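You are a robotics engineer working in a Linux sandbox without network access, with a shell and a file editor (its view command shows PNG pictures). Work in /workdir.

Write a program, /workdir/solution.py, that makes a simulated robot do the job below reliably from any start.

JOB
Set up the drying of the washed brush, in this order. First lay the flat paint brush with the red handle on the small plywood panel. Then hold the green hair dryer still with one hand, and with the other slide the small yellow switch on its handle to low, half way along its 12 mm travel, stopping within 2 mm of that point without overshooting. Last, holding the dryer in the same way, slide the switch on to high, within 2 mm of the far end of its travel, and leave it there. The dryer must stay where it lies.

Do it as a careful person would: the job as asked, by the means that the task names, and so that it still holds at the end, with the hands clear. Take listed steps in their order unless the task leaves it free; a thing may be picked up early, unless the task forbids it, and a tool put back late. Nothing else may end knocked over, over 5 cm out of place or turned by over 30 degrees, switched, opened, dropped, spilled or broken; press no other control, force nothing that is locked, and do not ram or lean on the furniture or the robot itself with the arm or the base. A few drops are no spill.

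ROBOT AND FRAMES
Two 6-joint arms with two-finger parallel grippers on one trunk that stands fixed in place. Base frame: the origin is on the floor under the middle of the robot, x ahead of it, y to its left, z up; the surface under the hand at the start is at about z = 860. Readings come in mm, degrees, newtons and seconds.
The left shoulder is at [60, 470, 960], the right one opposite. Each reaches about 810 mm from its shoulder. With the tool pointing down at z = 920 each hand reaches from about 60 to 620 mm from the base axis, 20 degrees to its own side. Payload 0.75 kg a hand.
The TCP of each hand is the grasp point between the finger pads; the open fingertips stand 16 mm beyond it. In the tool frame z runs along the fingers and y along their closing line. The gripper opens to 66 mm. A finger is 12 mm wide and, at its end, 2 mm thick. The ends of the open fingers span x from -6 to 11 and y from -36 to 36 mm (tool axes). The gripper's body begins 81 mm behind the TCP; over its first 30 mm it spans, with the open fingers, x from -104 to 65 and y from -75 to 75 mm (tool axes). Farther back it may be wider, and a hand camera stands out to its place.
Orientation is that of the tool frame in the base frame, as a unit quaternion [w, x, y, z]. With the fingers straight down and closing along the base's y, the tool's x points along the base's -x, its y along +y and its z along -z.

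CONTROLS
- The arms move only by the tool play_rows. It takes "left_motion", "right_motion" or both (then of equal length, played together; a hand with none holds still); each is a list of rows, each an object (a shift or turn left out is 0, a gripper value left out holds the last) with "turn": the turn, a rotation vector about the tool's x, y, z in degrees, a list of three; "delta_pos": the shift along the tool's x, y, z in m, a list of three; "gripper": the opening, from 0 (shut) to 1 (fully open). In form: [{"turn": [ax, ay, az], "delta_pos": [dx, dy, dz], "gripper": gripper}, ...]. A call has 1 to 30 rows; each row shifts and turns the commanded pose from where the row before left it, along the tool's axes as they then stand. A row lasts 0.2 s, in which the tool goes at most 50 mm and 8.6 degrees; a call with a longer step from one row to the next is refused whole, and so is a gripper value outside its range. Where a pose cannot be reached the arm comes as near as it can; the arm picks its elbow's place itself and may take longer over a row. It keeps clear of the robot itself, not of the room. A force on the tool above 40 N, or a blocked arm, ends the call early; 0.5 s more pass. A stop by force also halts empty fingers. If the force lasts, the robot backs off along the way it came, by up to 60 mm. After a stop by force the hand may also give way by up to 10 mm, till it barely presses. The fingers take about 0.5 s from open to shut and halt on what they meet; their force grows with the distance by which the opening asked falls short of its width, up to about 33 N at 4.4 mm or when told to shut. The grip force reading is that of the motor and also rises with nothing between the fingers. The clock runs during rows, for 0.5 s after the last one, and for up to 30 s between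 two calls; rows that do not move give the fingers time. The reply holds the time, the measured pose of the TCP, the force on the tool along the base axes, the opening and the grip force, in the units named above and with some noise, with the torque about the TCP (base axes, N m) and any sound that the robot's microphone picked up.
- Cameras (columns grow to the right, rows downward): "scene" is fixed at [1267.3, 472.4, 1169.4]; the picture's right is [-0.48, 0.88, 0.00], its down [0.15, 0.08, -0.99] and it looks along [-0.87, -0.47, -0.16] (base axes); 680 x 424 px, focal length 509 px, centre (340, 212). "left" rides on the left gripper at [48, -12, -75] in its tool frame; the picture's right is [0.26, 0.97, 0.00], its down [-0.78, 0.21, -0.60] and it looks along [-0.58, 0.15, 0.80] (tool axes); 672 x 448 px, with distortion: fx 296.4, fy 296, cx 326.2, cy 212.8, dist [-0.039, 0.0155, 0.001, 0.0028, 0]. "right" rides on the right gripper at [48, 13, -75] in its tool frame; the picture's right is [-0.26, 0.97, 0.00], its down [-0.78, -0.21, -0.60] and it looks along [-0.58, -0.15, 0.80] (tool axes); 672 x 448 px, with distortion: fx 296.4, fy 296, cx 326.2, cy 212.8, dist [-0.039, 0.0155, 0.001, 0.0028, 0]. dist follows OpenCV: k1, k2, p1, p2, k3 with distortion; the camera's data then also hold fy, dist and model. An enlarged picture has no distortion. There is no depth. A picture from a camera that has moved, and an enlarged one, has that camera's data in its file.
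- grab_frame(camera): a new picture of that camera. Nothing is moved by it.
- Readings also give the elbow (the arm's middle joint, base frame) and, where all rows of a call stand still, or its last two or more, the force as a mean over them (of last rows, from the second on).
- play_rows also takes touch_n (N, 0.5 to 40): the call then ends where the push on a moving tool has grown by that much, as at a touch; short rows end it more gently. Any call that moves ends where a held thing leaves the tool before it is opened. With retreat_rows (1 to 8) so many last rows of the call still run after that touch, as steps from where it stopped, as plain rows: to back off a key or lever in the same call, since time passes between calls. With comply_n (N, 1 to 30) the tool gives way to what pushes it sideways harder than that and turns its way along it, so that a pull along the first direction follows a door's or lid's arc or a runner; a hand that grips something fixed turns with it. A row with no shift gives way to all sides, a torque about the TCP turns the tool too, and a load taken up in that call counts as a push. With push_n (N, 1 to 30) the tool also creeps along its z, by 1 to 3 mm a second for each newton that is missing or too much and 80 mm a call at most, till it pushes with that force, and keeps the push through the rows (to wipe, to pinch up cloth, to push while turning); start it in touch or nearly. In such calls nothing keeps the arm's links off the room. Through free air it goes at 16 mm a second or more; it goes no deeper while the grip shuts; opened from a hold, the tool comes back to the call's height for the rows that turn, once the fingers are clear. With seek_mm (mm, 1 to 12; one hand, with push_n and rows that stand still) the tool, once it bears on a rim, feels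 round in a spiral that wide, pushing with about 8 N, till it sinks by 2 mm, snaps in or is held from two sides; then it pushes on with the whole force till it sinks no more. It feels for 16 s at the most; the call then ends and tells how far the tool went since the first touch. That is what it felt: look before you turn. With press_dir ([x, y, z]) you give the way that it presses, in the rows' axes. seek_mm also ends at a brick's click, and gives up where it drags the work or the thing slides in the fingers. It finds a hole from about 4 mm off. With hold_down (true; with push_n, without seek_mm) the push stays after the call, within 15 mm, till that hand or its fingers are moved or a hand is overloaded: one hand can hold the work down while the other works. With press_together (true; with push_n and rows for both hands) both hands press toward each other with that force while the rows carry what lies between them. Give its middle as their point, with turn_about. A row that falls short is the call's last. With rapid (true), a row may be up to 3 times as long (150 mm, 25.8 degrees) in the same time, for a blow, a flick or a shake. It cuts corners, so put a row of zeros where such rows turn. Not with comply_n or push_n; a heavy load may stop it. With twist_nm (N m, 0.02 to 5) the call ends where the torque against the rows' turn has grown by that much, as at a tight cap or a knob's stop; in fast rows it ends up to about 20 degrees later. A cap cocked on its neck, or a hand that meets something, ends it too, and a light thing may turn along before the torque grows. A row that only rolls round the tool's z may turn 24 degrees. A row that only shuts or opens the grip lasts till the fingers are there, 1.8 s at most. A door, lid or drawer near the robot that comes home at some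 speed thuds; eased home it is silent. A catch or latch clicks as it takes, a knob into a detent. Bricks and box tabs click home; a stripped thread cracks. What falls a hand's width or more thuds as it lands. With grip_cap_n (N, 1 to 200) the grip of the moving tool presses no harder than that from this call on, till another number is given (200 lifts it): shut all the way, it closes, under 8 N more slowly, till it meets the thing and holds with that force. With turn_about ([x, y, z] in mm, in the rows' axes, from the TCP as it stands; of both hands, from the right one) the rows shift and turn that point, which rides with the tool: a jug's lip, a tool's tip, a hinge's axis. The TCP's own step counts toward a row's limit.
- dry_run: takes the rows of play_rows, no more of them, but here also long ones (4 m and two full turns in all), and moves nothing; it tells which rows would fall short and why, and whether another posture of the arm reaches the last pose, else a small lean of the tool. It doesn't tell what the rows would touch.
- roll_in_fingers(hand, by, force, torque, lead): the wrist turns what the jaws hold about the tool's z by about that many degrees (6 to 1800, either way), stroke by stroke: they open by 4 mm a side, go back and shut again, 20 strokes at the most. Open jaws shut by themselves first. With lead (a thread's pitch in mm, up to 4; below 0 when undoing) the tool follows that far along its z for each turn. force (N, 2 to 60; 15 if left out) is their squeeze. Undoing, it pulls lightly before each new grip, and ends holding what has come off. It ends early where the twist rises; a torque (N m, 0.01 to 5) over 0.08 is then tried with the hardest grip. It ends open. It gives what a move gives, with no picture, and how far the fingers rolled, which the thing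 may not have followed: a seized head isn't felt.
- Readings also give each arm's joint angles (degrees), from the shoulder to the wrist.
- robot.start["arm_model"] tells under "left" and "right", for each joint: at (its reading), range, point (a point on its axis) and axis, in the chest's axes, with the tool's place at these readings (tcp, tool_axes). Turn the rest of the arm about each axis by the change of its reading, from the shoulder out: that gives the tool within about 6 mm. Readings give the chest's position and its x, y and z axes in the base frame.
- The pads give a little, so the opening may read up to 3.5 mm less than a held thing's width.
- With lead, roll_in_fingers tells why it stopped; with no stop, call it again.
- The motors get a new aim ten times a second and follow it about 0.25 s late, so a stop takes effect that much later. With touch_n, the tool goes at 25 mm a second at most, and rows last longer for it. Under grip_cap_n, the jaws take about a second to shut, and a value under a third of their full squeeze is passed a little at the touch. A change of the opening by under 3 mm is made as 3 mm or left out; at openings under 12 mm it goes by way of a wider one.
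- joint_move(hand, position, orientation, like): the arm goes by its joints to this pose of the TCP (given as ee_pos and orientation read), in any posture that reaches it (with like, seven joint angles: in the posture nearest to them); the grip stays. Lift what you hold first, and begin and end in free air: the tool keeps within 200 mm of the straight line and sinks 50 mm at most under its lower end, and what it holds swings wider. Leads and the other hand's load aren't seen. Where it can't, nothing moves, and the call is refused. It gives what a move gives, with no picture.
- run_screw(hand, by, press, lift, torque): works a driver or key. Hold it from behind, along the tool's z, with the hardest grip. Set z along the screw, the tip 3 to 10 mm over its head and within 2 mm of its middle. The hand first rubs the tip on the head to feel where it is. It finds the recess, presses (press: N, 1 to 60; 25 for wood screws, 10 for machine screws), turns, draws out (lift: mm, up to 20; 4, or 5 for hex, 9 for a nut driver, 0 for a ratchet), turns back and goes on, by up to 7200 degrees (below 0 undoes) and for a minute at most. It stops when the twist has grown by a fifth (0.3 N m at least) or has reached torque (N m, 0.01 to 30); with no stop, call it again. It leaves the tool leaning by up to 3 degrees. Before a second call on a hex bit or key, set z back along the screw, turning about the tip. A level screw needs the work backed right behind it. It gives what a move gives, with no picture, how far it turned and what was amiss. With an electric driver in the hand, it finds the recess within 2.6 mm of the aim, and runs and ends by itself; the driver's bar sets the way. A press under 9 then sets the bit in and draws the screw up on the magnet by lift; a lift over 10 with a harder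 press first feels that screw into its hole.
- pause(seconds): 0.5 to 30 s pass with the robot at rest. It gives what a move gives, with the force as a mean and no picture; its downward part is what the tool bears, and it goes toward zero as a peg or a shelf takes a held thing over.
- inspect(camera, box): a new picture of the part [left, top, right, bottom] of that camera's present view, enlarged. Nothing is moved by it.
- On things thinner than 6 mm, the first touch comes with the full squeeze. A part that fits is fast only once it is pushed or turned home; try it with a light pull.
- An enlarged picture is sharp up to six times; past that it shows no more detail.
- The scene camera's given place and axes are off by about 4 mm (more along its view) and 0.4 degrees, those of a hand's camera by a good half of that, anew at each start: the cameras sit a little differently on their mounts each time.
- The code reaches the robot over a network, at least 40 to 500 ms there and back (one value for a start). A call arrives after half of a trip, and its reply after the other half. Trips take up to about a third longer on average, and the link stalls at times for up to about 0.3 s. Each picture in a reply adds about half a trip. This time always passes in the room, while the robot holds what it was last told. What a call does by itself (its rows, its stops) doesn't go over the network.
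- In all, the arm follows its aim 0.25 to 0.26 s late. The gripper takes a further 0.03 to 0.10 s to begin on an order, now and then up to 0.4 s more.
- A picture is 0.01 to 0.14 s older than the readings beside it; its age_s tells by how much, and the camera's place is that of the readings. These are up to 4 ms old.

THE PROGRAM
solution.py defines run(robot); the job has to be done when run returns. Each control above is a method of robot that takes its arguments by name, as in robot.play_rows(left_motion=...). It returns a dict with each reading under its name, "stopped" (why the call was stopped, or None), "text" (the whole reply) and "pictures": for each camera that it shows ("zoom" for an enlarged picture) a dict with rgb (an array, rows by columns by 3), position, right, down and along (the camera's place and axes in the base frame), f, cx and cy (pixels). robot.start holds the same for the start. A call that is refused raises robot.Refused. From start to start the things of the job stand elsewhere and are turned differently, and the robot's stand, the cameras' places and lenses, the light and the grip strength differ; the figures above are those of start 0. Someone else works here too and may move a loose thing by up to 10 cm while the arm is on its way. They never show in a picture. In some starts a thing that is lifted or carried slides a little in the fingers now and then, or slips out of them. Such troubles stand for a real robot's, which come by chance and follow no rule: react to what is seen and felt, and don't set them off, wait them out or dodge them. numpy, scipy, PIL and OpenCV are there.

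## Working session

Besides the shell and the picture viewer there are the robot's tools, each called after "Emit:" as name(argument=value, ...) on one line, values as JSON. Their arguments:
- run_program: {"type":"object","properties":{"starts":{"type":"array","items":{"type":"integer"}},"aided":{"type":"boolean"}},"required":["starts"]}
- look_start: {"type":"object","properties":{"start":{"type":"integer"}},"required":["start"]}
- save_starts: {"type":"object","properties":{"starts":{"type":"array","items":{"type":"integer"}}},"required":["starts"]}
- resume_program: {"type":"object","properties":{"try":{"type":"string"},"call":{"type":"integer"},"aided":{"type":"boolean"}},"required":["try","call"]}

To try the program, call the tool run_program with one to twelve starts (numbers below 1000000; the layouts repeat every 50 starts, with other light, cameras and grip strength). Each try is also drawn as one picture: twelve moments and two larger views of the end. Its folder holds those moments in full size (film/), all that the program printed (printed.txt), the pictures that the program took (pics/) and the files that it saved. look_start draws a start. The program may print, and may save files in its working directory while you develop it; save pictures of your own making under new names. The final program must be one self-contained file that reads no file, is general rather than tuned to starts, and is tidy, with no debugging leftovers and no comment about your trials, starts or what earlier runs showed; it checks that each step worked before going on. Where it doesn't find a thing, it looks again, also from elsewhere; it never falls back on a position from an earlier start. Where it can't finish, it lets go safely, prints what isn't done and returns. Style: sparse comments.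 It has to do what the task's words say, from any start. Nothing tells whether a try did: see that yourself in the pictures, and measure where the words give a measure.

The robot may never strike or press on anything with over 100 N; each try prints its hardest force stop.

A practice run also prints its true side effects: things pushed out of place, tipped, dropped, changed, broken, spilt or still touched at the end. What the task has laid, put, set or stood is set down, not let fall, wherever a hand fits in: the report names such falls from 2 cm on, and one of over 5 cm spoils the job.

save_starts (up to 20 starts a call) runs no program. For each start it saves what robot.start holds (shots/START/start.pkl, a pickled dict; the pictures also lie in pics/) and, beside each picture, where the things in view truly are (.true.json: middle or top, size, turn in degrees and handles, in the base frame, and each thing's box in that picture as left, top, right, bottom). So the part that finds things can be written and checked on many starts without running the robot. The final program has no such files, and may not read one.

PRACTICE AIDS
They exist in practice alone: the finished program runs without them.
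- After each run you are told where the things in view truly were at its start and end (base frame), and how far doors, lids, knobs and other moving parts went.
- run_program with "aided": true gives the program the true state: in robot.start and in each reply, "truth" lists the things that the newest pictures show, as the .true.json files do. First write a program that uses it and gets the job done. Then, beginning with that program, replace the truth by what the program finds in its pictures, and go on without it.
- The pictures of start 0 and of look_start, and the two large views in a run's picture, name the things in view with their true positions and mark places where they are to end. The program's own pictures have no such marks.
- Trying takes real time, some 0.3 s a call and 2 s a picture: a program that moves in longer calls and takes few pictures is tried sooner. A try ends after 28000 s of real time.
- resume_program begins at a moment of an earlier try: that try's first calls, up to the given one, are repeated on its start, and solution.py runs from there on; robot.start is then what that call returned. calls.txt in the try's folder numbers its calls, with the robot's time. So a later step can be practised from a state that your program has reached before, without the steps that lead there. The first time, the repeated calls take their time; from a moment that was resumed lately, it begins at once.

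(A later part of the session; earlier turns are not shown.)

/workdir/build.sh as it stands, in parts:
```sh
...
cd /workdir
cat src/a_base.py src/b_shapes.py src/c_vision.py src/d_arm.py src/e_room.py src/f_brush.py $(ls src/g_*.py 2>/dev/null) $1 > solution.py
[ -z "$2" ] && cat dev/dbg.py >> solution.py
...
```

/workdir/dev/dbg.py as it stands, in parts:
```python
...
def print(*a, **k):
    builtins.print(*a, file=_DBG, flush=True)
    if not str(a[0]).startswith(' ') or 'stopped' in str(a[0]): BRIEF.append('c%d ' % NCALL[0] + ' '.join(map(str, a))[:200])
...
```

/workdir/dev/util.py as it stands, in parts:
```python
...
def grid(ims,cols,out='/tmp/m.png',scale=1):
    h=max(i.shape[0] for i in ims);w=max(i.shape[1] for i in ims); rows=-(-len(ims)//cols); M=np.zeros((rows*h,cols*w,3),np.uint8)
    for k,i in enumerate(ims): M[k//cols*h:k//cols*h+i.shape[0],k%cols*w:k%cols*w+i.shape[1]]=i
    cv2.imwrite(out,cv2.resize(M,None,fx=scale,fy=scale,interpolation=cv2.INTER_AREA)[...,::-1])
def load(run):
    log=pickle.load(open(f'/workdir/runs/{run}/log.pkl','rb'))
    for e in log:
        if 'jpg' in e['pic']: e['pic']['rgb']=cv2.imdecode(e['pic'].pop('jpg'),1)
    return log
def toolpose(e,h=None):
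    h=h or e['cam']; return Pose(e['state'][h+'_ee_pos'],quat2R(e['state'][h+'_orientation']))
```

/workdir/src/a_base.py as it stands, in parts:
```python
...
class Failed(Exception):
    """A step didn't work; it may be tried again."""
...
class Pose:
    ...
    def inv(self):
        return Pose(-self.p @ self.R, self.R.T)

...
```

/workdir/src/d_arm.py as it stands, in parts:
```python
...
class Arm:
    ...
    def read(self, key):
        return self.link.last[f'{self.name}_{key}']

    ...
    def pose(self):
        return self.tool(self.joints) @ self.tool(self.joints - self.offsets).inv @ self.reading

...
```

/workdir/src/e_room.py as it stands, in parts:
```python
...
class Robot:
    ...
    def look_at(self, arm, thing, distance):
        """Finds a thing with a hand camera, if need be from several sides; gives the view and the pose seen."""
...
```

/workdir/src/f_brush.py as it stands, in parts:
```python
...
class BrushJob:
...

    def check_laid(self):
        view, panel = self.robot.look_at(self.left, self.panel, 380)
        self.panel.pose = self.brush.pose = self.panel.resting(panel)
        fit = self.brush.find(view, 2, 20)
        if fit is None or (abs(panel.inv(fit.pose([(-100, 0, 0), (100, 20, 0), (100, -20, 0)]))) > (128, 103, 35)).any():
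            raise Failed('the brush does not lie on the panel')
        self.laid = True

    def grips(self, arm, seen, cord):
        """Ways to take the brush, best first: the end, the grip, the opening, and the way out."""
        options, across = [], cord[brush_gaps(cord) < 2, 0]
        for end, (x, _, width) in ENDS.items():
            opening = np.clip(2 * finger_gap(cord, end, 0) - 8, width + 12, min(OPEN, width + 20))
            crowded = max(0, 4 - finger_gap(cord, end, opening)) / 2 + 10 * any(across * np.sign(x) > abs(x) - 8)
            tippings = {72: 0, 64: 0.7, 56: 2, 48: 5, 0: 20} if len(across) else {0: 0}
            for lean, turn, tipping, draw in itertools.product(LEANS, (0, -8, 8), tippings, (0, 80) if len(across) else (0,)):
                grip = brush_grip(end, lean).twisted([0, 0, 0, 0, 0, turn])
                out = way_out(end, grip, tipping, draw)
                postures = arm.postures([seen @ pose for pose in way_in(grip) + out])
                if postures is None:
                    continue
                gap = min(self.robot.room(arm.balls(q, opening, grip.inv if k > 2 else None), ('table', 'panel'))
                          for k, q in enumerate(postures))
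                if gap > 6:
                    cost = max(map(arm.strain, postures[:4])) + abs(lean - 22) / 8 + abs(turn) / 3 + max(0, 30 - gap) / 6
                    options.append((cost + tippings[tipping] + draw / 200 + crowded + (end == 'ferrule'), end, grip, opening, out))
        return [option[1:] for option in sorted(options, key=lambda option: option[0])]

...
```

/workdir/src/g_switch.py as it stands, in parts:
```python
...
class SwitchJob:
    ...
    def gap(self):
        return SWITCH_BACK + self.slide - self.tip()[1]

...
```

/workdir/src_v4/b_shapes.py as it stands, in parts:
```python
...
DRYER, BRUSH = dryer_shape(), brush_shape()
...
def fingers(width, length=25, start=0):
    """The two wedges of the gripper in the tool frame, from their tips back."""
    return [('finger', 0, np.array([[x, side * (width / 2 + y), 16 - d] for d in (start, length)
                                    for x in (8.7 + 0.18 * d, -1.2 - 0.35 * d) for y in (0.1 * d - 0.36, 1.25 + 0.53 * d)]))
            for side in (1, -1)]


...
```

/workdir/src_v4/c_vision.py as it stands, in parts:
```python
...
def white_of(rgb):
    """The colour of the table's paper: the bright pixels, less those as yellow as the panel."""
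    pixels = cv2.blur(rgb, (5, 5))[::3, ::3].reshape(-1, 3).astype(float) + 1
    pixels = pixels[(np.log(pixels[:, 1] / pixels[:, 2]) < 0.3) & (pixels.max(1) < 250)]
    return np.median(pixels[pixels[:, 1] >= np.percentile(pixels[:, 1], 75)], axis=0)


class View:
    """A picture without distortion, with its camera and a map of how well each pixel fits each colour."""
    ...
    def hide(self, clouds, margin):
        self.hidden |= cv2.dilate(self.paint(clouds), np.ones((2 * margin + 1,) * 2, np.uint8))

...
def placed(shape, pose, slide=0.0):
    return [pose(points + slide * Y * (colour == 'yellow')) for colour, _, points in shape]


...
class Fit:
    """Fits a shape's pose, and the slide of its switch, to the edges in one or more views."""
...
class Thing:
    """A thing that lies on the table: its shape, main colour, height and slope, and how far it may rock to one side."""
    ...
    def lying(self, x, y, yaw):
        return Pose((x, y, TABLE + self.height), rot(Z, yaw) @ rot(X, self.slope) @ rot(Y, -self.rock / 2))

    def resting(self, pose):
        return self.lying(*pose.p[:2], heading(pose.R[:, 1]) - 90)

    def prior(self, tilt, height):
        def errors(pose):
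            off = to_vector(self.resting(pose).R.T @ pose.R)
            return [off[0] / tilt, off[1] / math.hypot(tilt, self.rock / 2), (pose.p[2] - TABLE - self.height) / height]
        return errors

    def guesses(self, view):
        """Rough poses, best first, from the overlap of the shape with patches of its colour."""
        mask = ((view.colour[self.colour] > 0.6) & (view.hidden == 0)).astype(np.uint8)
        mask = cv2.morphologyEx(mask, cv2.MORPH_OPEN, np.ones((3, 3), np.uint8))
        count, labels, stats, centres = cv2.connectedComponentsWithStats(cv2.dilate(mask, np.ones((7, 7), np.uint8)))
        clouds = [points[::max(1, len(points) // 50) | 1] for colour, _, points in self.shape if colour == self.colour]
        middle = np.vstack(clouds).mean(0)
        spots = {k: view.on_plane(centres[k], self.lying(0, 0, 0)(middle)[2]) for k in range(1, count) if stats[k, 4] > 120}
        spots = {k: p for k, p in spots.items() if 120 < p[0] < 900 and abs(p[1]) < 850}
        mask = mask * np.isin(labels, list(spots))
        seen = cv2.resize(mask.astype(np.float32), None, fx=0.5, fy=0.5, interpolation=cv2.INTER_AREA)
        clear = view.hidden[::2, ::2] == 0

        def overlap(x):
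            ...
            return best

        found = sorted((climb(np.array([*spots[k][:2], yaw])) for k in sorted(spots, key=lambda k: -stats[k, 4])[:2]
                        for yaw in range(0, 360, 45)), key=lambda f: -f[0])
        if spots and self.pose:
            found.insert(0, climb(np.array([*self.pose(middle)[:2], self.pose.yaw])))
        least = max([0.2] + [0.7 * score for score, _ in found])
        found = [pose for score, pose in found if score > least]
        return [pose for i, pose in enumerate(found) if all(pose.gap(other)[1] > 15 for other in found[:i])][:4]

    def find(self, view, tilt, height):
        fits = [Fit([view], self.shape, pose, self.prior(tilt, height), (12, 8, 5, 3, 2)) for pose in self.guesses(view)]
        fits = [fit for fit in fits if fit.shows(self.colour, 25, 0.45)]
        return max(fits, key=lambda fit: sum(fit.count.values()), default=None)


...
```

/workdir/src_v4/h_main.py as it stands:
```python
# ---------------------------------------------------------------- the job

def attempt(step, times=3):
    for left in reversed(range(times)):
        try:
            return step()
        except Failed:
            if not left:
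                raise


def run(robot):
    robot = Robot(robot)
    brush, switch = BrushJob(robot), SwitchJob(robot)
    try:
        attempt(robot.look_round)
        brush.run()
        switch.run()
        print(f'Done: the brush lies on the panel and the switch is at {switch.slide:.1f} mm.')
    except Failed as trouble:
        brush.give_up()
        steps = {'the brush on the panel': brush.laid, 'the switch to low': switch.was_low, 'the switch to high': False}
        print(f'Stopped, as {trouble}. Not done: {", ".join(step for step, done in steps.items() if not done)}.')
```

```bash
cd /workdir; cat src/g_switch.py src/h_main.py; cat dev/dbg.py
```

```text
# ---------------------------------------------------------------- the switch

LOW, HIGH = 6.0, 12.0
TIP_HEIGHT, RUN_UP, ASTRIDE, GRIP_STEP = 3.0, 4.0, 44.0, 3.1


class Hold:
    """A way to hold the dryer: the tool in its frame, and the width that the fingers pinch (0 if they press down, shut)."""

    def __init__(self, cost, tool, width):
        self.cost, self.tool, self.width, self.opening = cost, tool, width, width and OPEN

    def way_in(self, dryer):
        pose = dryer @ self.tool
        if self.width:
            return [pose.back(90), pose.back(40), pose]
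        return [pose.back(60).shifted(45 * Z), pose.shifted(40 * Z), pose]


def holds(arm, dryer):
    for facing, lean, roll in itertools.product((0, 180), range(-20, 71, 10), range(-45, 46, 15)):
        R = rot(X, roll) @ rot(Y, -lean) @ rot(Z, facing) @ DOWN
        yield Hold(abs(lean - 30) / 40 + abs(roll) / 40 + facing / 180, Pose((-106, BARREL_Y, BARREL_Z) - R @ (3.7, 0, 5), R), 54)
    for facing, lean, roll in itertools.product((90, -90), range(10, 61, 10), (-16, -8, 0, 8, 16)):
        R = rot(Y, roll) @ rot(X, lean) @ rot(Z, facing) @ DOWN
        yield Hold(1 + abs(lean - 35) / 40 + abs(roll) / 15, Pose((0, -70, BARREL_Z) - R @ (3.7, 0, 6), R), 38)
    for cost, top in press_points(arm, dryer):
        for aside, lean, facing in itertools.product((-50, -25, 0, 25, 50), (20, 35, 50, 60, 68, 74, 79), range(0, 360, 90)):
            R = rot(Z, heading(top - arm.shoulder) + aside) @ rot(Y, -lean) @ rot(Z, facing) @ DOWN
            low = min(fingers(0, 0)[0][2] @ R.T, key=lambda point: point[2])
            tip = np.r_[(R @ (3.7, 0, 16))[:2], low[2]]
            blind = facing == 180 and lean > 60
            yield Hold(7 + cost + lean / 50 + (facing > 0) + 6 * blind, dryer.inv @ Pose(top - tip, R), 0)


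def press_points(arm, dryer):
    """Places on top of the dryer; a press costs more where it rocks the dryer or bears on the barrel's flank."""
    firm = (-110, -30) if dryer.R[2, 0] > 0.07 else (-20, 25)
    flank = unit(dryer.R[:, 1] * [1, 1, 0]) * np.sign(dryer.inv(arm.shoulder)[1] - BARREL_Y)
    for x, off in [(x, 0) for x in (26, 10, -12, -35, -60, -85, -118)] + [(26, 0.3), (-120, 0.35)]:
        radius = np.interp(x, *np.transpose(BARREL[::-1]))
        rocks = np.clip(max(firm[0] - x, x - firm[1]) / 5, 0, 6)
        yield rocks + 8 * off, dryer((x, BARREL_Y, BARREL_Z)) + radius * unit(Z + off * flank)
    yield 1, dryer((0, -76, 0))


class Push:
    """A way to stand astride the switch, so that the finger behind it pushes as the grip closes while the arm rests."""

    def __init__(self, facing, yaw, pitch, aside):
        R = rot(Z, yaw) @ rot(X, pitch) @ rot(Y, aside) @ rot(Z, facing) @ DOWN
        self.side, self.opening, self.narrowest = -np.sign(R[1, 1]), ASTRIDE, 15 + abs(yaw) / 6
        finger = np.vstack([fingers(0, d, d)[int(self.side < 0)][2] for d in range(8)])
        height = finger @ R[2] - min(finger @ R[2])
        low = finger[height < 3.5] @ R.T
        self.lead = np.array([low[:, 0].mean(), low[:, 1].max(), low[:, 2].min()]) @ R
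        stroke = -self.side * R[:, 1]
        at = (0, SWITCH_BACK, TIP_HEIGHT) - RUN_UP * stroke - 4 * stroke * [1, 0, 1]
        self.tool = Pose(at - R @ self.tip(ASTRIDE), R)
        points = self.tool(np.vstack([cloud for d in range(0, 64, 6) for _, _, cloud in fingers(ASTRIDE, d, d)]))
        radius = np.interp(points[:, 0], *np.transpose(BARREL[::-1]))
        self.gap = min(np.hypot(points[:, 1] - BARREL_Y, points[:, 2] - BARREL_Z) - radius)
        steep = unit(self.tool((48, 0, -75)))[2]
        self.cost = (yaw / 16) ** 2 + pitch / 5 + (aside / 30) ** 2 + max(0, 0.7 - steep) * 8 + max(0, 8 - self.gap) / 2

    def tip(self, width):
        return self.lead + self.side * width / 2 * Y

    def way_in(self, dryer):
        return [(dryer @ self.tool).back(mm) for mm in (95, 40, 0)]


PUSHES = [push for push in itertools.starmap(Push, itertools.product(
    (0, 180), range(-24, 25, 8), (0, 5, 10), range(-56, 57, 8))) if push.gap > 3]


class SwitchJob:
    def __init__(self, robot):
        self.robot, self.dryer = robot, robot.dryer
        self.holder = self.slider = self.hold = self.push = self.seen = None
        self.slide, self.width, self.was_low = 0.0, ASTRIDE, False
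        self.failed = []

    def run(self):
        for _ in range(6):
            try:
                self.plan()
                self.take_hold()
                self.reach_switch()
                if not self.was_low:
                    self.set_low()
                self.set_high()
                return
            except Failed as trouble:
                print(f'Switch: {trouble}.')
                if self.holder:
                    self.failed.append(self.push if self.slider.width < OPEN - 5 else self.hold)
            finally:
                self.let_go()
        raise Failed('the switch could not be set')

    def let_go(self):
        if self.holder:
            for arm, width in ((self.slider, ASTRIDE - 4), (self.holder, self.hold.opening)):
                attempt(lambda: self.robot.withdraw(arm, width))
                attempt(lambda: self.robot.park(arm))
                arm.jaws(OPEN)
        self.holder = self.slider = None

    def plan(self):
        """Looks at the dryer with both hands, so that they agree on its place, and shares out the work."""
        robot, dryer = self.robot, self.dryer
        robot.spot(dryer)
        robot.survey(dryer, 300, robot.right, robot.left)
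        options = [option for arm in (robot.left, robot.right) for option in self.pairs(arm)]
        if not options:
            raise Failed('the two hands cannot both reach the dryer')
        _, self.holder, self.hold, self.push = min(options, key=lambda option: option[0])
        self.slider = self.holder.other

    def feasible(self, arm, ways):
        """The ways that an arm can take, best first, with their costs and the arm's balls along them."""
        options = []
        for way in ways:
            postures = arm.postures(way.way_in(self.dryer.pose))
            if postures:
                balls = [arm.balls(q, way.opening) for q in postures]
                gap = min(self.robot.room(each, ('dryer',)) for each in balls)
                if gap > 5:
                    restless = isinstance(way, Push) * max(0, 42 - postures[-1][2]) / 4
                    again = sum(np.less(way.tool.gap(other.tool), (20, 20)).all() for other in self.failed)
                    cost = way.cost + max(map(arm.strain, postures)) + max(0, 20 - gap) / 5 + restless + 2 * again
                    options.append((cost, way, balls))
        return sorted(options, key=lambda option: option[0])

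    def pairs(self, holder):
        pushes = self.feasible(holder.other, PUSHES)[:150]
        if pushes:
            swept = np.vstack([np.vstack(balls) for _, _, balls in pushes])
            for cost, hold, balls in self.feasible(holder, holds(holder, self.dryer.pose))[:150]:
                apart = ball_gaps(swept, balls[-1]).reshape(len(pushes), -1).min(1)
                costs = cost + np.array([option[0] for option in pushes]) + np.maximum(0, 40 - apart) / 6 + 1e3 * (apart < 15)
                if costs.min() < 1e3:
                    yield costs.min(), holder, hold, pushes[costs.argmin()][1]

    def take_hold(self):
        robot, arm, hold = self.robot, self.holder, self.hold
        robot.park(self.slider)
        seen = self.dryer.pose
        robot.go(arm, arm.postures(hold.way_in(seen))[0])
        seen = robot.track(arm, self.dryer, seen, 8, 2)
        arm.settle(hold.way_in(seen)[1], 3)
        seen = robot.track(arm, self.dryer, seen, 4, 1)
        if hold.width:
            arm.settle(seen @ hold.tool, 1.2)
            arm.jaws(0, 16)
            self.check_hold()
        else:
            arm.jaws(0)
            arm.settle(hold.way_in(seen)[1], 2)
            if not arm.lower(seen @ hold.tool, 7, 22):
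                raise Failed('the fingers do not bear on the dryer')

    def check_hold(self):
        if abs(self.holder.width - self.hold.width) > 7:
            raise Failed('the fingers do not hold the dryer')

    def reach_switch(self):
        robot, arm, push = self.robot, self.slider, self.push
        self.seen = self.dryer.pose
        self.grip(ASTRIDE)
        robot.go(arm, arm.postures(push.way_in(self.seen))[0])
        self.seen = robot.track(arm, self.dryer, self.seen, 8, 2)
        self.watch(7)
        arm.settle(push.way_in(self.seen)[1], 3)
        self.watch(4)

    def step_up(self, closer):
        """Sets the pushing fingertip a little behind the switch, lower than its top, with no push stored in the arm."""
        arm, push = self.slider, self.push
        self.grip(ASTRIDE - self.slide - closer)
        goal = push.tool.shifted((ASTRIDE - self.width) / 2 * Y)
        for back, mm in ((14, 2.5), (0, 1.8), (0, 1.5), (0, 1.5)):
            arm.settle((self.seen @ goal).back(back), mm)
            self.watch(4)
            x, y, z = self.tip() - goal(push.tip(self.width))
            if abs(x) < 2.5 and abs(y) < 2.5 and z < 2:
                break
        else:
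            raise Failed('the finger does not get behind the switch')
        forward = unit(self.seen.R[:, 1] * [1, 1, 0])
        stored = (arm.aim.p - arm.reading.p) @ forward
        if stored > 3:
            arm.nudge((2 - stored) * forward)
            self.watch(4)

    def watch(self, reach):
        """Measures the dryer's pose and the switch's travel in an enlarged picture."""
        view = self.slider.see(self.seen(block((-22, 22), (-14, 28), (0,))))
        fit = Fit([view], DRYER, self.seen, near(self.seen, 4, 1), (reach, reach / 2), self.slide)
        fits = [Fit([view], DRYER, fit.pose, near(self.seen, 4, 1), (2, 1, 0.5), slide) for slide in (fit.slide, 0, 4, 8, 12)]
        fit = max(fits, key=lambda fit: fit.count.get('yellow', 0) + fit.count.get('plate', 0))
        if not (fit.shows('yellow', 12) and fit.shows('plate', 12, 0.5) and -1 < fit.slide < HIGH + 1):
            raise Failed('the switch is not in sight')
        self.seen, self.slide = fit.pose, fit.slide

    def tip(self):
        return self.seen.inv(self.slider.pose(self.push.tip(self.width)))

    def gap(self):
        return SWITCH_BACK + self.slide - self.tip()[1]

    def grip(self, width):
        if abs(width - self.slider.width) > 1.5:
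            self.slider.jaws(width)
        self.width = width

    def push_to(self, least, lunge=0):
        """Closes the grip by its smallest steps, looking after each, till the switch is that far; then lets it come to rest."""
        self.check_hold()
        start, step = self.seen, max(2 * self.gap(), GRIP_STEP)
        for _ in range(5 if lunge else 12):
            if self.slide > least or self.seen.gap(start)[0] > 8 or self.gap() < -5:
                break
            if lunge:
                self.slider.nudge(lunge * self.seen.R[:, 1])
            if self.width - GRIP_STEP >= self.push.narrowest:
                self.grip(max(self.width - step, self.push.narrowest))
            elif not lunge:
                break
            step = GRIP_STEP
            self.watch(4)
        self.grip(min(self.width + 7, ASTRIDE))
        self.robot.link.call('pause', seconds=2.5)
        self.watch(4)

    def set_low(self):
        for closer in (0, 1.5, 2.5, 3):
            if self.slide < LOW - 1.6:
                self.step_up(closer)
                self.push_to(LOW - 1.35)
        if self.slide < LOW - 1.6:
            raise Failed('the switch does not stay at low')
        if self.slide > LOW + 2:
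            print(f'Not done: the switch went past low, to {self.slide:.1f} mm.')
        self.was_low = True

    def set_high(self):
        for least in (9, 10, 11):
            if self.slide < HIGH - 1.2:
                if self.tip()[2] > TIP_HEIGHT + 2 or least > 9:
                    self.step_up(0)
                self.push_to(least, 1.5)
        self.grip(ASTRIDE - 4)
        self.slider.nudge(-30 * self.slider.pose.R[:, 2])
        self.watch(4)
        if self.slide < HIGH - 1.7:
            raise Failed('the switch does not stay at high')
# ---------------------------------------------------------------- the job

def run(robot):
    robot = Robot(robot)
    brush, switch = BrushJob(robot), SwitchJob(robot)
    try:
        attempt(robot.look_round)
        brush.run()
        switch.run()
        print(f'Done: the brush lies on the panel and the switch is at {switch.slide:.1f} mm.')
    except Failed as trouble:
        brush.give_up()
        steps = {'the brush on the panel': brush.laid, 'the switch to low': switch.was_low, 'the switch to high': False}
        print(f'Stopped, as {trouble}. Not done: {", ".join(step for step, done in steps.items() if not done)}.')
import pickle, time
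np.set_printoptions(precision=1, suppress=True, linewidth=200)
LOG, TRUTH, BRIEF = [], {}, []
import builtins
_DBG = open('dbg.txt', 'w')
def print(*a, **k):
    builtins.print(*a, file=_DBG, flush=True)
    if not str(a[0]).startswith(' ') or 'stopped' in str(a[0]): BRIEF.append('c%d ' % NCALL[0] + ' '.join(map(str, a))[:200])
_call = Link.call
NCALL = [0]
def _logged(self, name, **kw):
    r = _call(self, name, **kw); NCALL[0] += 1
    TRUTH.update({t['name']: t for t in r.get('truth', [])})
    if r.get('stopped'): print('   [stopped]', NCALL[0], r['stopped'][:90])
    if 'sound' in r.get('text', '').lower() or 'heard' in r.get('text', '').lower(): print('   [sound]', NCALL[0], [l for l in r['text'].split('\n') if 'sound' in l.lower() or 'heard' in l.lower()])
    if r.get('pictures'):
        pic = dict(list(r['pictures'].values())[0]); pic['jpg'] = cv2.imencode('.jpg', pic.pop('rgb'), [1, 97])[1]
        LOG.append(dict(cam=kw['camera'], zoom=name == 'inspect', pic=pic, state={k: v for k, v in self.last.items() if k not in ('pictures', 'text', 'truth', 'arm_model')}, truth=dict(TRUTH)))
    return r
Link.call = _logged
def true_poses(T):
    out={}
    if 'paint brush' in T: b=T['paint brush']; out['brush']=Pose(b['centre'],rot(Z,b['yaw']))
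    if 'plywood painting panel' in T: b=T['plywood painting panel']; out['panel']=Pose(np.add(b['centre'],[0,0,9]),rot(Z,b['yaw']))
    if 'hair dryer' in T:
        b=T['hair dryer']; rock=0 if b['tilt']<=8 else math.sqrt(b['tilt']**2-7.8**2)
        R=rot(Z,b['yaw'])@rot(X,7.7)@rot(Y,-rock); out['dryer']=Pose(np.array(b['centre'])+R@[41.6,-13,16],R)
    return out
_init = Link.__init__
def _init2(self, robot):
    _init(self, robot); TRUTH.update({t['name']: t for t in robot.start.get('truth', [])})
Link.__init__ = _init2
def _draw(view, shape, fit):
    im = (255 * (np.clip(view.sharp, 0, 255) / 255.) ** 0.75).astype(np.uint8); im[view.hidden > 0] = im[view.hidden > 0] // 2 + np.array([0, 0, 60], np.uint8)
    if fit:
        for c, P, n in outline(view, shape, fit.pose, fit.slide):
            for u in view.project(P): cv2.circle(im, tuple(int(k) for k in u * 8), 6, (255, 0, 255), -1, cv2.LINE_AA, 3)
    return im
NFIT = [0]
def _report(tag, name, view, shape, fit):
    NFIT[0] += 1
    cv2.imwrite('f%03d_%s_%s.jpg' % (NFIT[0], tag, name), _draw(view, shape, fit)[..., ::-1])
    t = true_poses(TRUTH).get(name)
    if fit is None: print('  f%03d c%d %s %s NONE' % (NFIT[0], NCALL[0], tag, name)); return
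    if view.f > 500 and name == 'dryer' and tag == 'fit' and min(fit.share.get('yellow', 0), fit.share.get('plate', 0)) > 0.65: return
    print('  f%03d c%d %s %s' % (NFIT[0], NCALL[0], tag, name), fit.pose.p, '%.1f' % fit.pose.yaw, 'up', np.degrees(fit.pose.R[2, :2]), 'err', t and t.twist(fit.pose), {k: (v, round(fit.share[k], 2)) for k, v in fit.count.items()}, flush=True)
_find = Thing.find
INFIND = [0]
def _find2(self, view, *a):
    INFIND[0] = 1
    try: f = _find(self, view, *a)
    finally: INFIND[0] = 0
    _report('find', self.name, view, self.shape, f); return f
Thing.find = _find2
_fit = Fit.__init__
FITS = []
def _fit2(self, views, shape, *a, **k):
    _fit(self, views, shape, *a, **k)
    name = 'brush' if shape is BRUSH else 'dryer' if shape is DRYER else 'panel' if shape is PANEL else None
    if name and not INFIND[0]: FITS.append((name, views[-1], shape, self))
Fit.__init__ = _fit2
def _reporting(cls, name):
    f = getattr(cls, name)
    def g(self, *a, **k):
        FITS.clear(); r = None
        try:
            r = f(self, *a, **k); return r
        finally:
            pose = r or getattr(self, 'seen', None)
            if FITS: _report('fit', *max(FITS, key=lambda t: 1e4 * (t[3].pose is pose) + sum(t[3].count.values())))
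    setattr(cls, name, g)
_reporting(Robot, 'track'); _reporting(SwitchJob, 'watch')
def _trace(cls, name, after=None):
    f = getattr(cls, name)
    def g(self, *a, **k):
        t = time.process_time(); c = NCALL[0]
        r = f(self, *a, **k)
        print(' %s c%d-%d %.1fs' % (name, c, NCALL[0], time.process_time() - t), after(self, r, *a, **k) if after else '', flush=True)
        return r
    setattr(cls, name, g)
_trace(Arm, 'settle', lambda s, r, goal, *a, **k: f'{s.name} miss {s.pose.twist(goal)} lag {s.aim.twist(s.reading)[:3]}')
_trace(Arm, 'lower', lambda s, r, *a, **k: f'{s.name} {r} tip {s.pose([3.7, 0, 16])} F {s.read("force")}')
_trace(Arm, 'jaws', lambda s, r, *a, **k: f'{s.name} {a} w {s.width} F {s.read("grip_force")}')
_trace(Robot, 'learn', lambda s, r, arm, t, seen: f'{r} {arm.name} {t.name} L {s.left.offsets} R {s.right.offsets} up {np.degrees(t.pose.R[2, :2])} err {true_poses(TRUTH).get(t.name, Pose()).twist(t.pose)} lens {arm.lens.p} {arm.calibrated}')
_trace(Robot, 'go', lambda s, r, arm, q: f'{arm.name} {q} miss {arm.pose.twist(arm.tool(q))[:3]} w {arm.width}')
def _sw(s, r, *a):
    t = TRUTH.get('hair dryer switch', {}); d = TRUTH.get('hair dryer', {})
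    return f"w {s.width:.1f}/{s.slider.width} tip {s.tip()} s {s.slide:.2f} true {t.get('now')} off {s.tip()[1] - s.slide:.1f} dryer {d.get('centre')} {d.get('yaw')} {d.get('tilt')}"
_trace(SwitchJob, 'watch', _sw)
_trace(SwitchJob, 'plan', lambda s, r: f'holder {s.holder.name} w {s.hold.width} cost {s.hold.cost:.1f} at {s.hold.tool.p} z {s.hold.tool.R[:, 2]} push {s.push.cost:.1f} x {s.push.tool.R[:, 0]} z {s.push.tool.R[:, 2]}')
_trace(SwitchJob, 'push_to', lambda s, r, *a: BRIEF.append('s=%.1f/%s' % (s.slide, TRUTH.get('hair dryer switch', {}).get('now'))))
_trace(SwitchJob, 'take_hold', lambda s, r: BRIEF.append('hold %s %d/%.0f' % (s.holder.name, s.hold.width, s.holder.width)))
_trace(BrushJob, 'check_laid', lambda s, r: BRIEF.append('laid c%d' % NCALL[0]))
_trace(BrushJob, 'lift', lambda s, r, arm, end, grip, opening, out: (len(out) > 1 and BRIEF.append(f'tip {out[0].gap(out[-1])[1]:.0f}'), opening))
_trace(BrushJob, 'take', lambda s, r, arm, end, seen: (BRIEF.append(f'{arm.name} {end}'), f'{arm.name} {end} in hand {arm.held.inv([3.7, 0, 16])}', 'true', arm.pose([3.7, 0, 16]) - true_poses(TRUTH).get('brush', Pose()).p))
_cord = find_cord
def find_cord(view, brush, dryer):
    C = _cord(view, brush, dryer); im = _draw(view, BRUSH, None)
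    for u in view.project(brush(C[:-1])): cv2.circle(im, tuple(int(k) for k in u * 8), 6, (0, 255, 0), -1, cv2.LINE_AA, 3)
    cv2.imwrite('f%03d_cord.jpg' % NFIT[0], im[..., ::-1]); print('  cord gap', brush_gaps(C).min(), {e: finger_gap(C, e, ENDS[e][2]) for e in ENDS}); return C
_run = run
def run(robot):
    try: _run(robot)
    finally:
        pickle.dump(LOG, open('log.pkl', 'wb')); builtins.print(' | '.join(BRIEF))
```

```bash
cd /workdir; cat dev/util.py; cat /tmp/gs.py; ls runs | tail -30; grep -n "find\|Brush" runs/021_start11/dbg.txt | head -40
```

```text
import sys,pickle,json,time
for f in ('a_base','b_shapes','c_vision'): exec(open(f'/workdir/src/{f}.py').read())
np.set_printoptions(precision=2,suppress=True,linewidth=200)
def quat2R(q): return Rotation.from_quat([q[1], q[2], q[3], q[0]]).as_matrix()
def draw(view,shape,pose,slide=0,gamma=0.75,im=None):
    if im is None:
        im=(255*(np.clip(view.sharp,0,255)/255.)**gamma).astype(np.uint8); im[view.hidden>0]=im[view.hidden>0]//2+np.array([0,0,60],np.uint8)
    for c,P,n in outline(view,shape,pose,slide):
        for u in view.project(P): cv2.circle(im,tuple((u*8).astype(int)),6,(255,0,255),-1,cv2.LINE_AA,3)
    return im
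def true_poses(T):
    out={}
    if 'paint brush' in T: b=T['paint brush']; out['brush']=Pose(b['centre'],rot(Z,b['yaw']))
    if 'plywood painting panel' in T: b=T['plywood painting panel']; out['panel']=Pose(np.add(b['centre'],[0,0,9]),rot(Z,b['yaw']))
    if 'hair dryer' in T:
        b=T['hair dryer']; rock=0 if b['tilt']<=8 else math.sqrt(b['tilt']**2-7.8**2)
        R=rot(Z,b['yaw'])@rot(X,7.7)@rot(Y,-rock); out['dryer']=Pose(np.array(b['centre'])+R@[41.6,-13,16],R)
    return out
def things(): return dict(brush=Thing('brush',BRUSH,'red',8),panel=Thing('panel',PANEL,'wood',18),dryer=Thing('dryer',DRYER,'green',47,DRYER_SLOPE,8.6))
def grid(ims,cols,out='/tmp/m.png',scale=1):
    h=max(i.shape[0] for i in ims);w=max(i.shape[1] for i in ims); rows=-(-len(ims)//cols); M=np.zeros((rows*h,cols*w,3),np.uint8)
    for k,i in enumerate(ims): M[k//cols*h:k//cols*h+i.shape[0],k%cols*w:k%cols*w+i.shape[1]]=i
    cv2.imwrite(out,cv2.resize(M,None,fx=scale,fy=scale,interpolation=cv2.INTER_AREA)[...,::-1])
def load(run):
    log=pickle.load(open(f'/workdir/runs/{run}/log.pkl','rb'))
    for e in log:
        if 'jpg' in e['pic']: e['pic']['rgb']=cv2.imdecode(e['pic'].pop('jpg'),1)
    return log
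def toolpose(e,h=None):
    h=h or e['cam']; return Pose(e['state'][h+'_ee_pos'],quat2R(e['state'][h+'_orientation']))
exec(open('dev/util.py').read())
L=pickle.load(open('runs/021_start11/log.pkl','rb'))
l=[l for l in L if l['cam']=='left' and 105<l['state']['clock']<116][0]
p=dict(l['pic']); p['rgb']=cv2.imdecode(p['jpg'],1)
st=pickle.load(open('shots/11/start.pkl','rb'))
v=View(p,white_of(st['pictures']['left']['rgb']))
T=Thing('brush', BRUSH, 'red', 8)
for g in T.guesses(v):
    f=Fit([v],BRUSH,g,T.prior(2,20),(12,8,5,3,2)); print(g.p,g.yaw,f.pose.p,f.pose.yaw,f.count,f.share)
016_start6
016_start7
016_start9
017_start0
017_start3
017_start5
017_start6
018_start1
018_start14
018_start3
018_start6
018_start7
018_start9
019_start0
019_start1
019_start10
019_start11
019_start2
019_start4
019_start5
019_start8
020_start4
021_start1
021_start11
021_start12
021_start13
021_start15
021_start16
021_start18
021_start4
1:  f001 c1 find dryer [527.9   9.3 909.2] 31.9 up [0.1 7.7] err [ 5.5 -0.2  4.1  0.1 -0.1  0.9] {'yellow': (13, 0.93), 'plate': (13, 0.52), 'green': (129, 0.8)}
2:  f002 c1 find panel [431.8 340.  876.9] 105.1 up [-0.2  0.2] err [-7.2 -2.  -1.1 -0.2  0.1  1.1] {'wood': (78, 0.97)}
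6:  f003 c6 find panel [440.7 332.4 873.9] 104.0 up [-1.   1.4] err [ 1.7 -9.6 -4.1 -1.3  1.1 -0. ] {'wood': (81, 0.93)}
9:  f004 c8 find dryer [529.8  12.8 909. ] 31.3 up [2.5 7. ] err [ 7.4  3.2  3.9  0.7 -2.5  0.3] {'yellow': (28, 1.0), 'plate': (54, 0.92), 'green': (178, 1.0)}
13:  f005 c11 find dryer [523.8  13.8 907.8] 33.5 up [1.8 6.3] err [ 1.4  4.3  2.7 -0.2 -2.3  2.5] {'yellow': (27, 1.0), 'plate': (55, 0.92), 'green': (157, 0.99)}
15:  f006 c12 find brush [ 427.8 -367.   868.7] -138.5 up [-0.4 -0.1] err [ 4.8 -3.   0.7  0.4 -0.2  0.5] {'red': (37, 0.9), 'bristle': (19, 0.73)}
17:  f007 c14 find brush [ 435.4 -357.9  867.9] -137.8 up [-1.8 -0.5] err [12.4  6.1 -0.1  1.6 -1.   1.2] {'red': (123, 0.97), 'bristle': (61, 1.0)}
44:  f013 c58 find panel [435.6 339.3 878.3] 105.0 up [-0.2 -0. ] err [-3.4 -2.7  0.3 -0.2 -0.1  1. ] {'wood': (74, 0.95)}
50:  f014 c77 find panel [441.9 346.8 879.3] 105.3 up [-0.  -0.9] err [ 2.9  4.8  1.3  0.2 -0.9  0.3] {'wood': (83, 0.98)}
51:  f015 c77 find brush [483.7 268.1 849.4] -69.8 up [ 0.5 -0.1] err [  34.7  -71.9  -36.6    0.1   -0.8 -173.8] {'red': (60, 0.48)}
52:Brush: the brush does not lie on the panel.
54:  f016 c79 find brush [448.2 333.7 886.3] 103.7 up [ 0.8 -0. ] err [-0.8 -6.3  0.3  0.8  0.2 -0.3] {'red': (92, 0.98), 'bristle': (52, 0.98)}
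56:  f017 c81 find brush [452.9 343.4 889.5] 104.8 up [-0.4 -0.5] err [ 3.9  3.4  3.5 -0.3 -0.6  0.8] {'red': (125, 1.0), 'bristle': (57, 0.93)}
70:  f020 c107 find panel [432.  341.6 873.9] 104.3 up [ 0.4 -1.3] err [-9.  -0.4 -4.1  0.7 -1.1 -0.7] {'wood': (68, 0.87)}
76:  f021 c130 find panel [442.7 348.5 878.1] 105.5 up [ 0.  -0.2] err [ 1.7  6.5  0.1  0.1 -0.2  0.5] {'wood': (64, 0.88)}
77:  f022 c130 find brush [441.1 349.1 890.8] 104.3 up [ 0.8 -0.1] err [1.1 4.1 4.8 0.8 0.1 0.3] {'red': (96, 0.85), 'bristle': (62, 0.98)}
79:  f023 c131 find dryer [527.7   9.2 909.1] 31.9 up [0.1 7.7] err [ 5.3 -0.3  4.   0.1 -0.1  0.9] {'yellow': (11, 0.79), 'plate': (12, 0.48), 'green': (129, 0.8)}
82:  f024 c134 find dryer [528.3  15.5 906.8] 32.1 up [1.8 7.9] err [ 5.9  5.9  1.7  1.1 -1.4  1.1] {'yellow': (28, 1.0), 'plate': (55, 0.92), 'green': (151, 0.92)}
86:  f025 c137 find dryer [527.6  16.7 906.3] 31.9 up [0.3 7.7] err [ 5.2  7.1  1.2  0.2 -0.3  0.9] {'yellow': (29, 1.0), 'plate': (54, 0.9), 'green': (193, 1.0)}
```

```bash
cd /workdir; cat > /tmp/gs2.py <<'E'
exec(open('dev/util.py').read())
exec(open('src/d_arm.py').read())
L=pickle.load(open('runs/021_start11/log.pkl','rb'))
l=[l for l in L if l['cam']=='left' and 105<l['state']['clock']<116][0]
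p=dict(l['pic']); p['rgb']=cv2.imdecode(p['jpg'],1)
st=pickle.load(open('shots/11/start.pkl','rb'))
v=View(p,white_of(st['pictures']['left']['rgb']))
v.hide(placed(fingers(66,62),toolpose(l)),4)
T=Thing('brush', BRUSH, 'red', 8)
T.pose=T.lying(441.9,346.8,105.3)
for g in T.guesses(v):
    f=Fit([v],BRUSH,g,T.prior(2,20),(12,8,5,3,2)); print(g.p,g.yaw,f.pose.p,f.pose.yaw,f.count,f.share)
m=(v.colour['red']>0.6).astype(np.uint8)*255
grid([p['rgb'],np.dstack([m]*3),cv2.imread('runs/021_start11/f015_find_brush.jpg')[...,::-1]],2)
E
python3 /tmp/gs2.py
```

```text
[455.02 329.08 868.  ] 103.19999999999999 [451.69 329.52 885.28] 103.56695520000157 {'red': 132, 'bristle': 57} {'red': 0.9924812030075187, 'bristle': 0.9344262295081968}
[478.99 243.28 868.  ] -71.09999999999997 [480.04 249.38 866.9 ] -68.87690848337228 {'red': 56} {'red': 0.42748091603053434}
```

View /tmp/m.png

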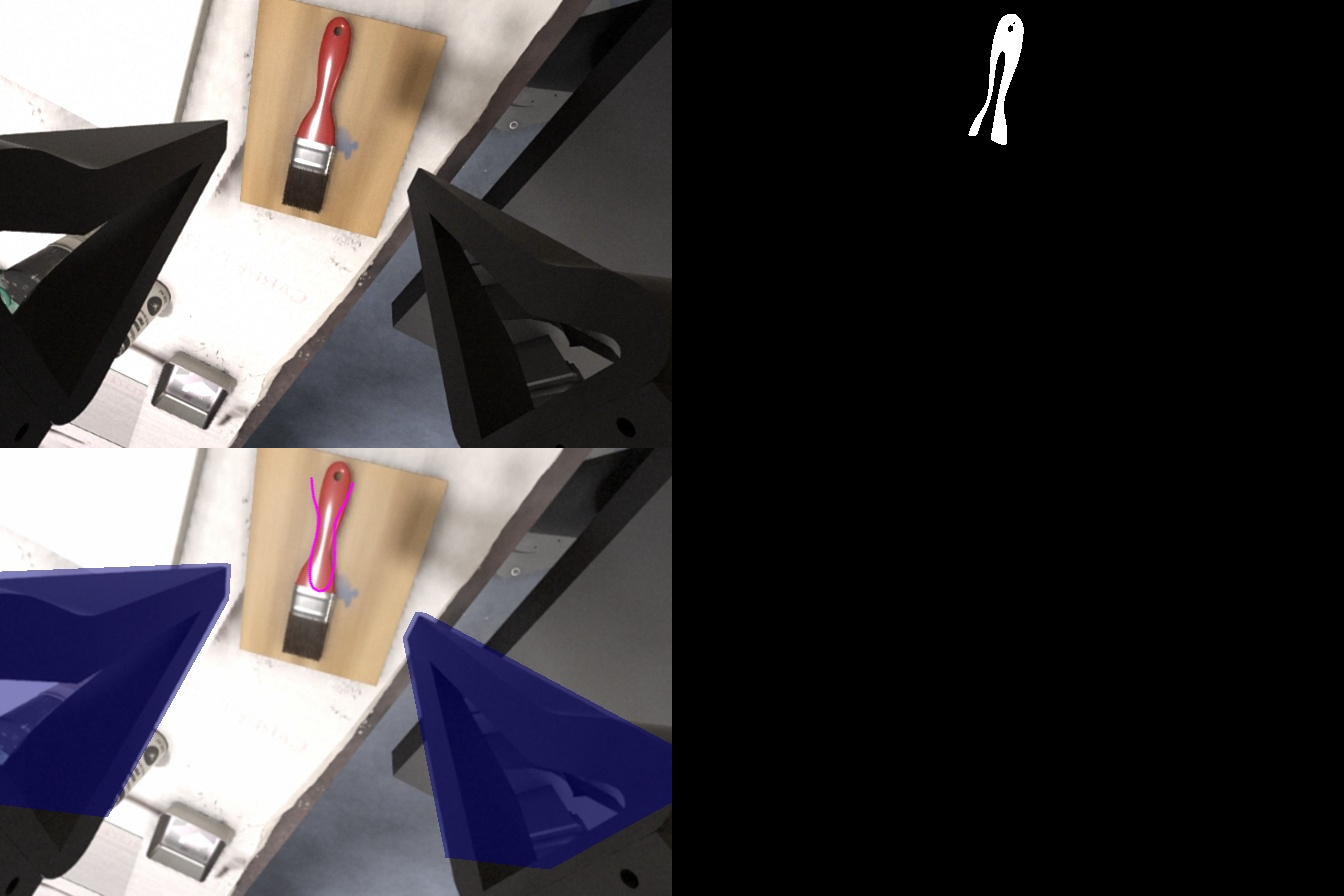

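```bash
cd /workdir; cp -r src src_v5; python3 - <<'E'
import re
p='src/c_vision.py'; s=open(p).read()
s=s.replace("""        mask = cv2.morphologyEx(mask, cv2.MORPH_OPEN, np.ones((3, 3), np.uint8))
""","""        mask = cv2.morphologyEx(mask, cv2.MORPH_OPEN, np.ones((3, 3), np.uint8))
        mask = cv2.morphologyEx(mask, cv2.MORPH_CLOSE, np.ones((9, 9), np.uint8))
""")
s=s.replace("""all(pose.gap(other)[1] > 15 for other in found[:i])][:4]""","""not any(np.less(pose.gap(other), 15).all() for other in found[:i])][:5]""")
open(p,'w').write(s)
p='src/f_brush.py'; s=open(p).read()
old=s[s.index("    def check_laid"):s.index("    def grips")]
new='''    def check_laid(self):
        for distance in (380, 300):
            view, panel = self.robot.look_at(self.left, self.panel, distance)
            self.panel.pose = self.brush.pose = self.panel.resting(panel)
            fit = self.brush.find(view, 2, 20)
            if fit and (abs(panel.inv(fit.pose([(-100, 0, 0), (100, 20, 0), (100, -20, 0)]))) < (128, 103, 35)).all():
                self.laid = True
                return
        raise Failed('the brush does not lie on the panel')

'''
s=s.replace(old,new); open(p,'w').write(s)
E
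python3 /tmp/gs2.py; ./build.sh src/h_main.py
```

```text
[455.02 332.08 868.  ] 103.2 [451.68 329.49 885.3 ] 103.56984599954478 {'red': 131, 'bristle': 57} {'red': 0.9849624060150376, 'bristle': 0.9344262295081968}
[479.   243.34 868.  ] -71.09999999999997 [480.25 249.79 867.13] -68.6154284979553 {'red': 59} {'red': 0.45038167938931295}
1471 solution.py
```

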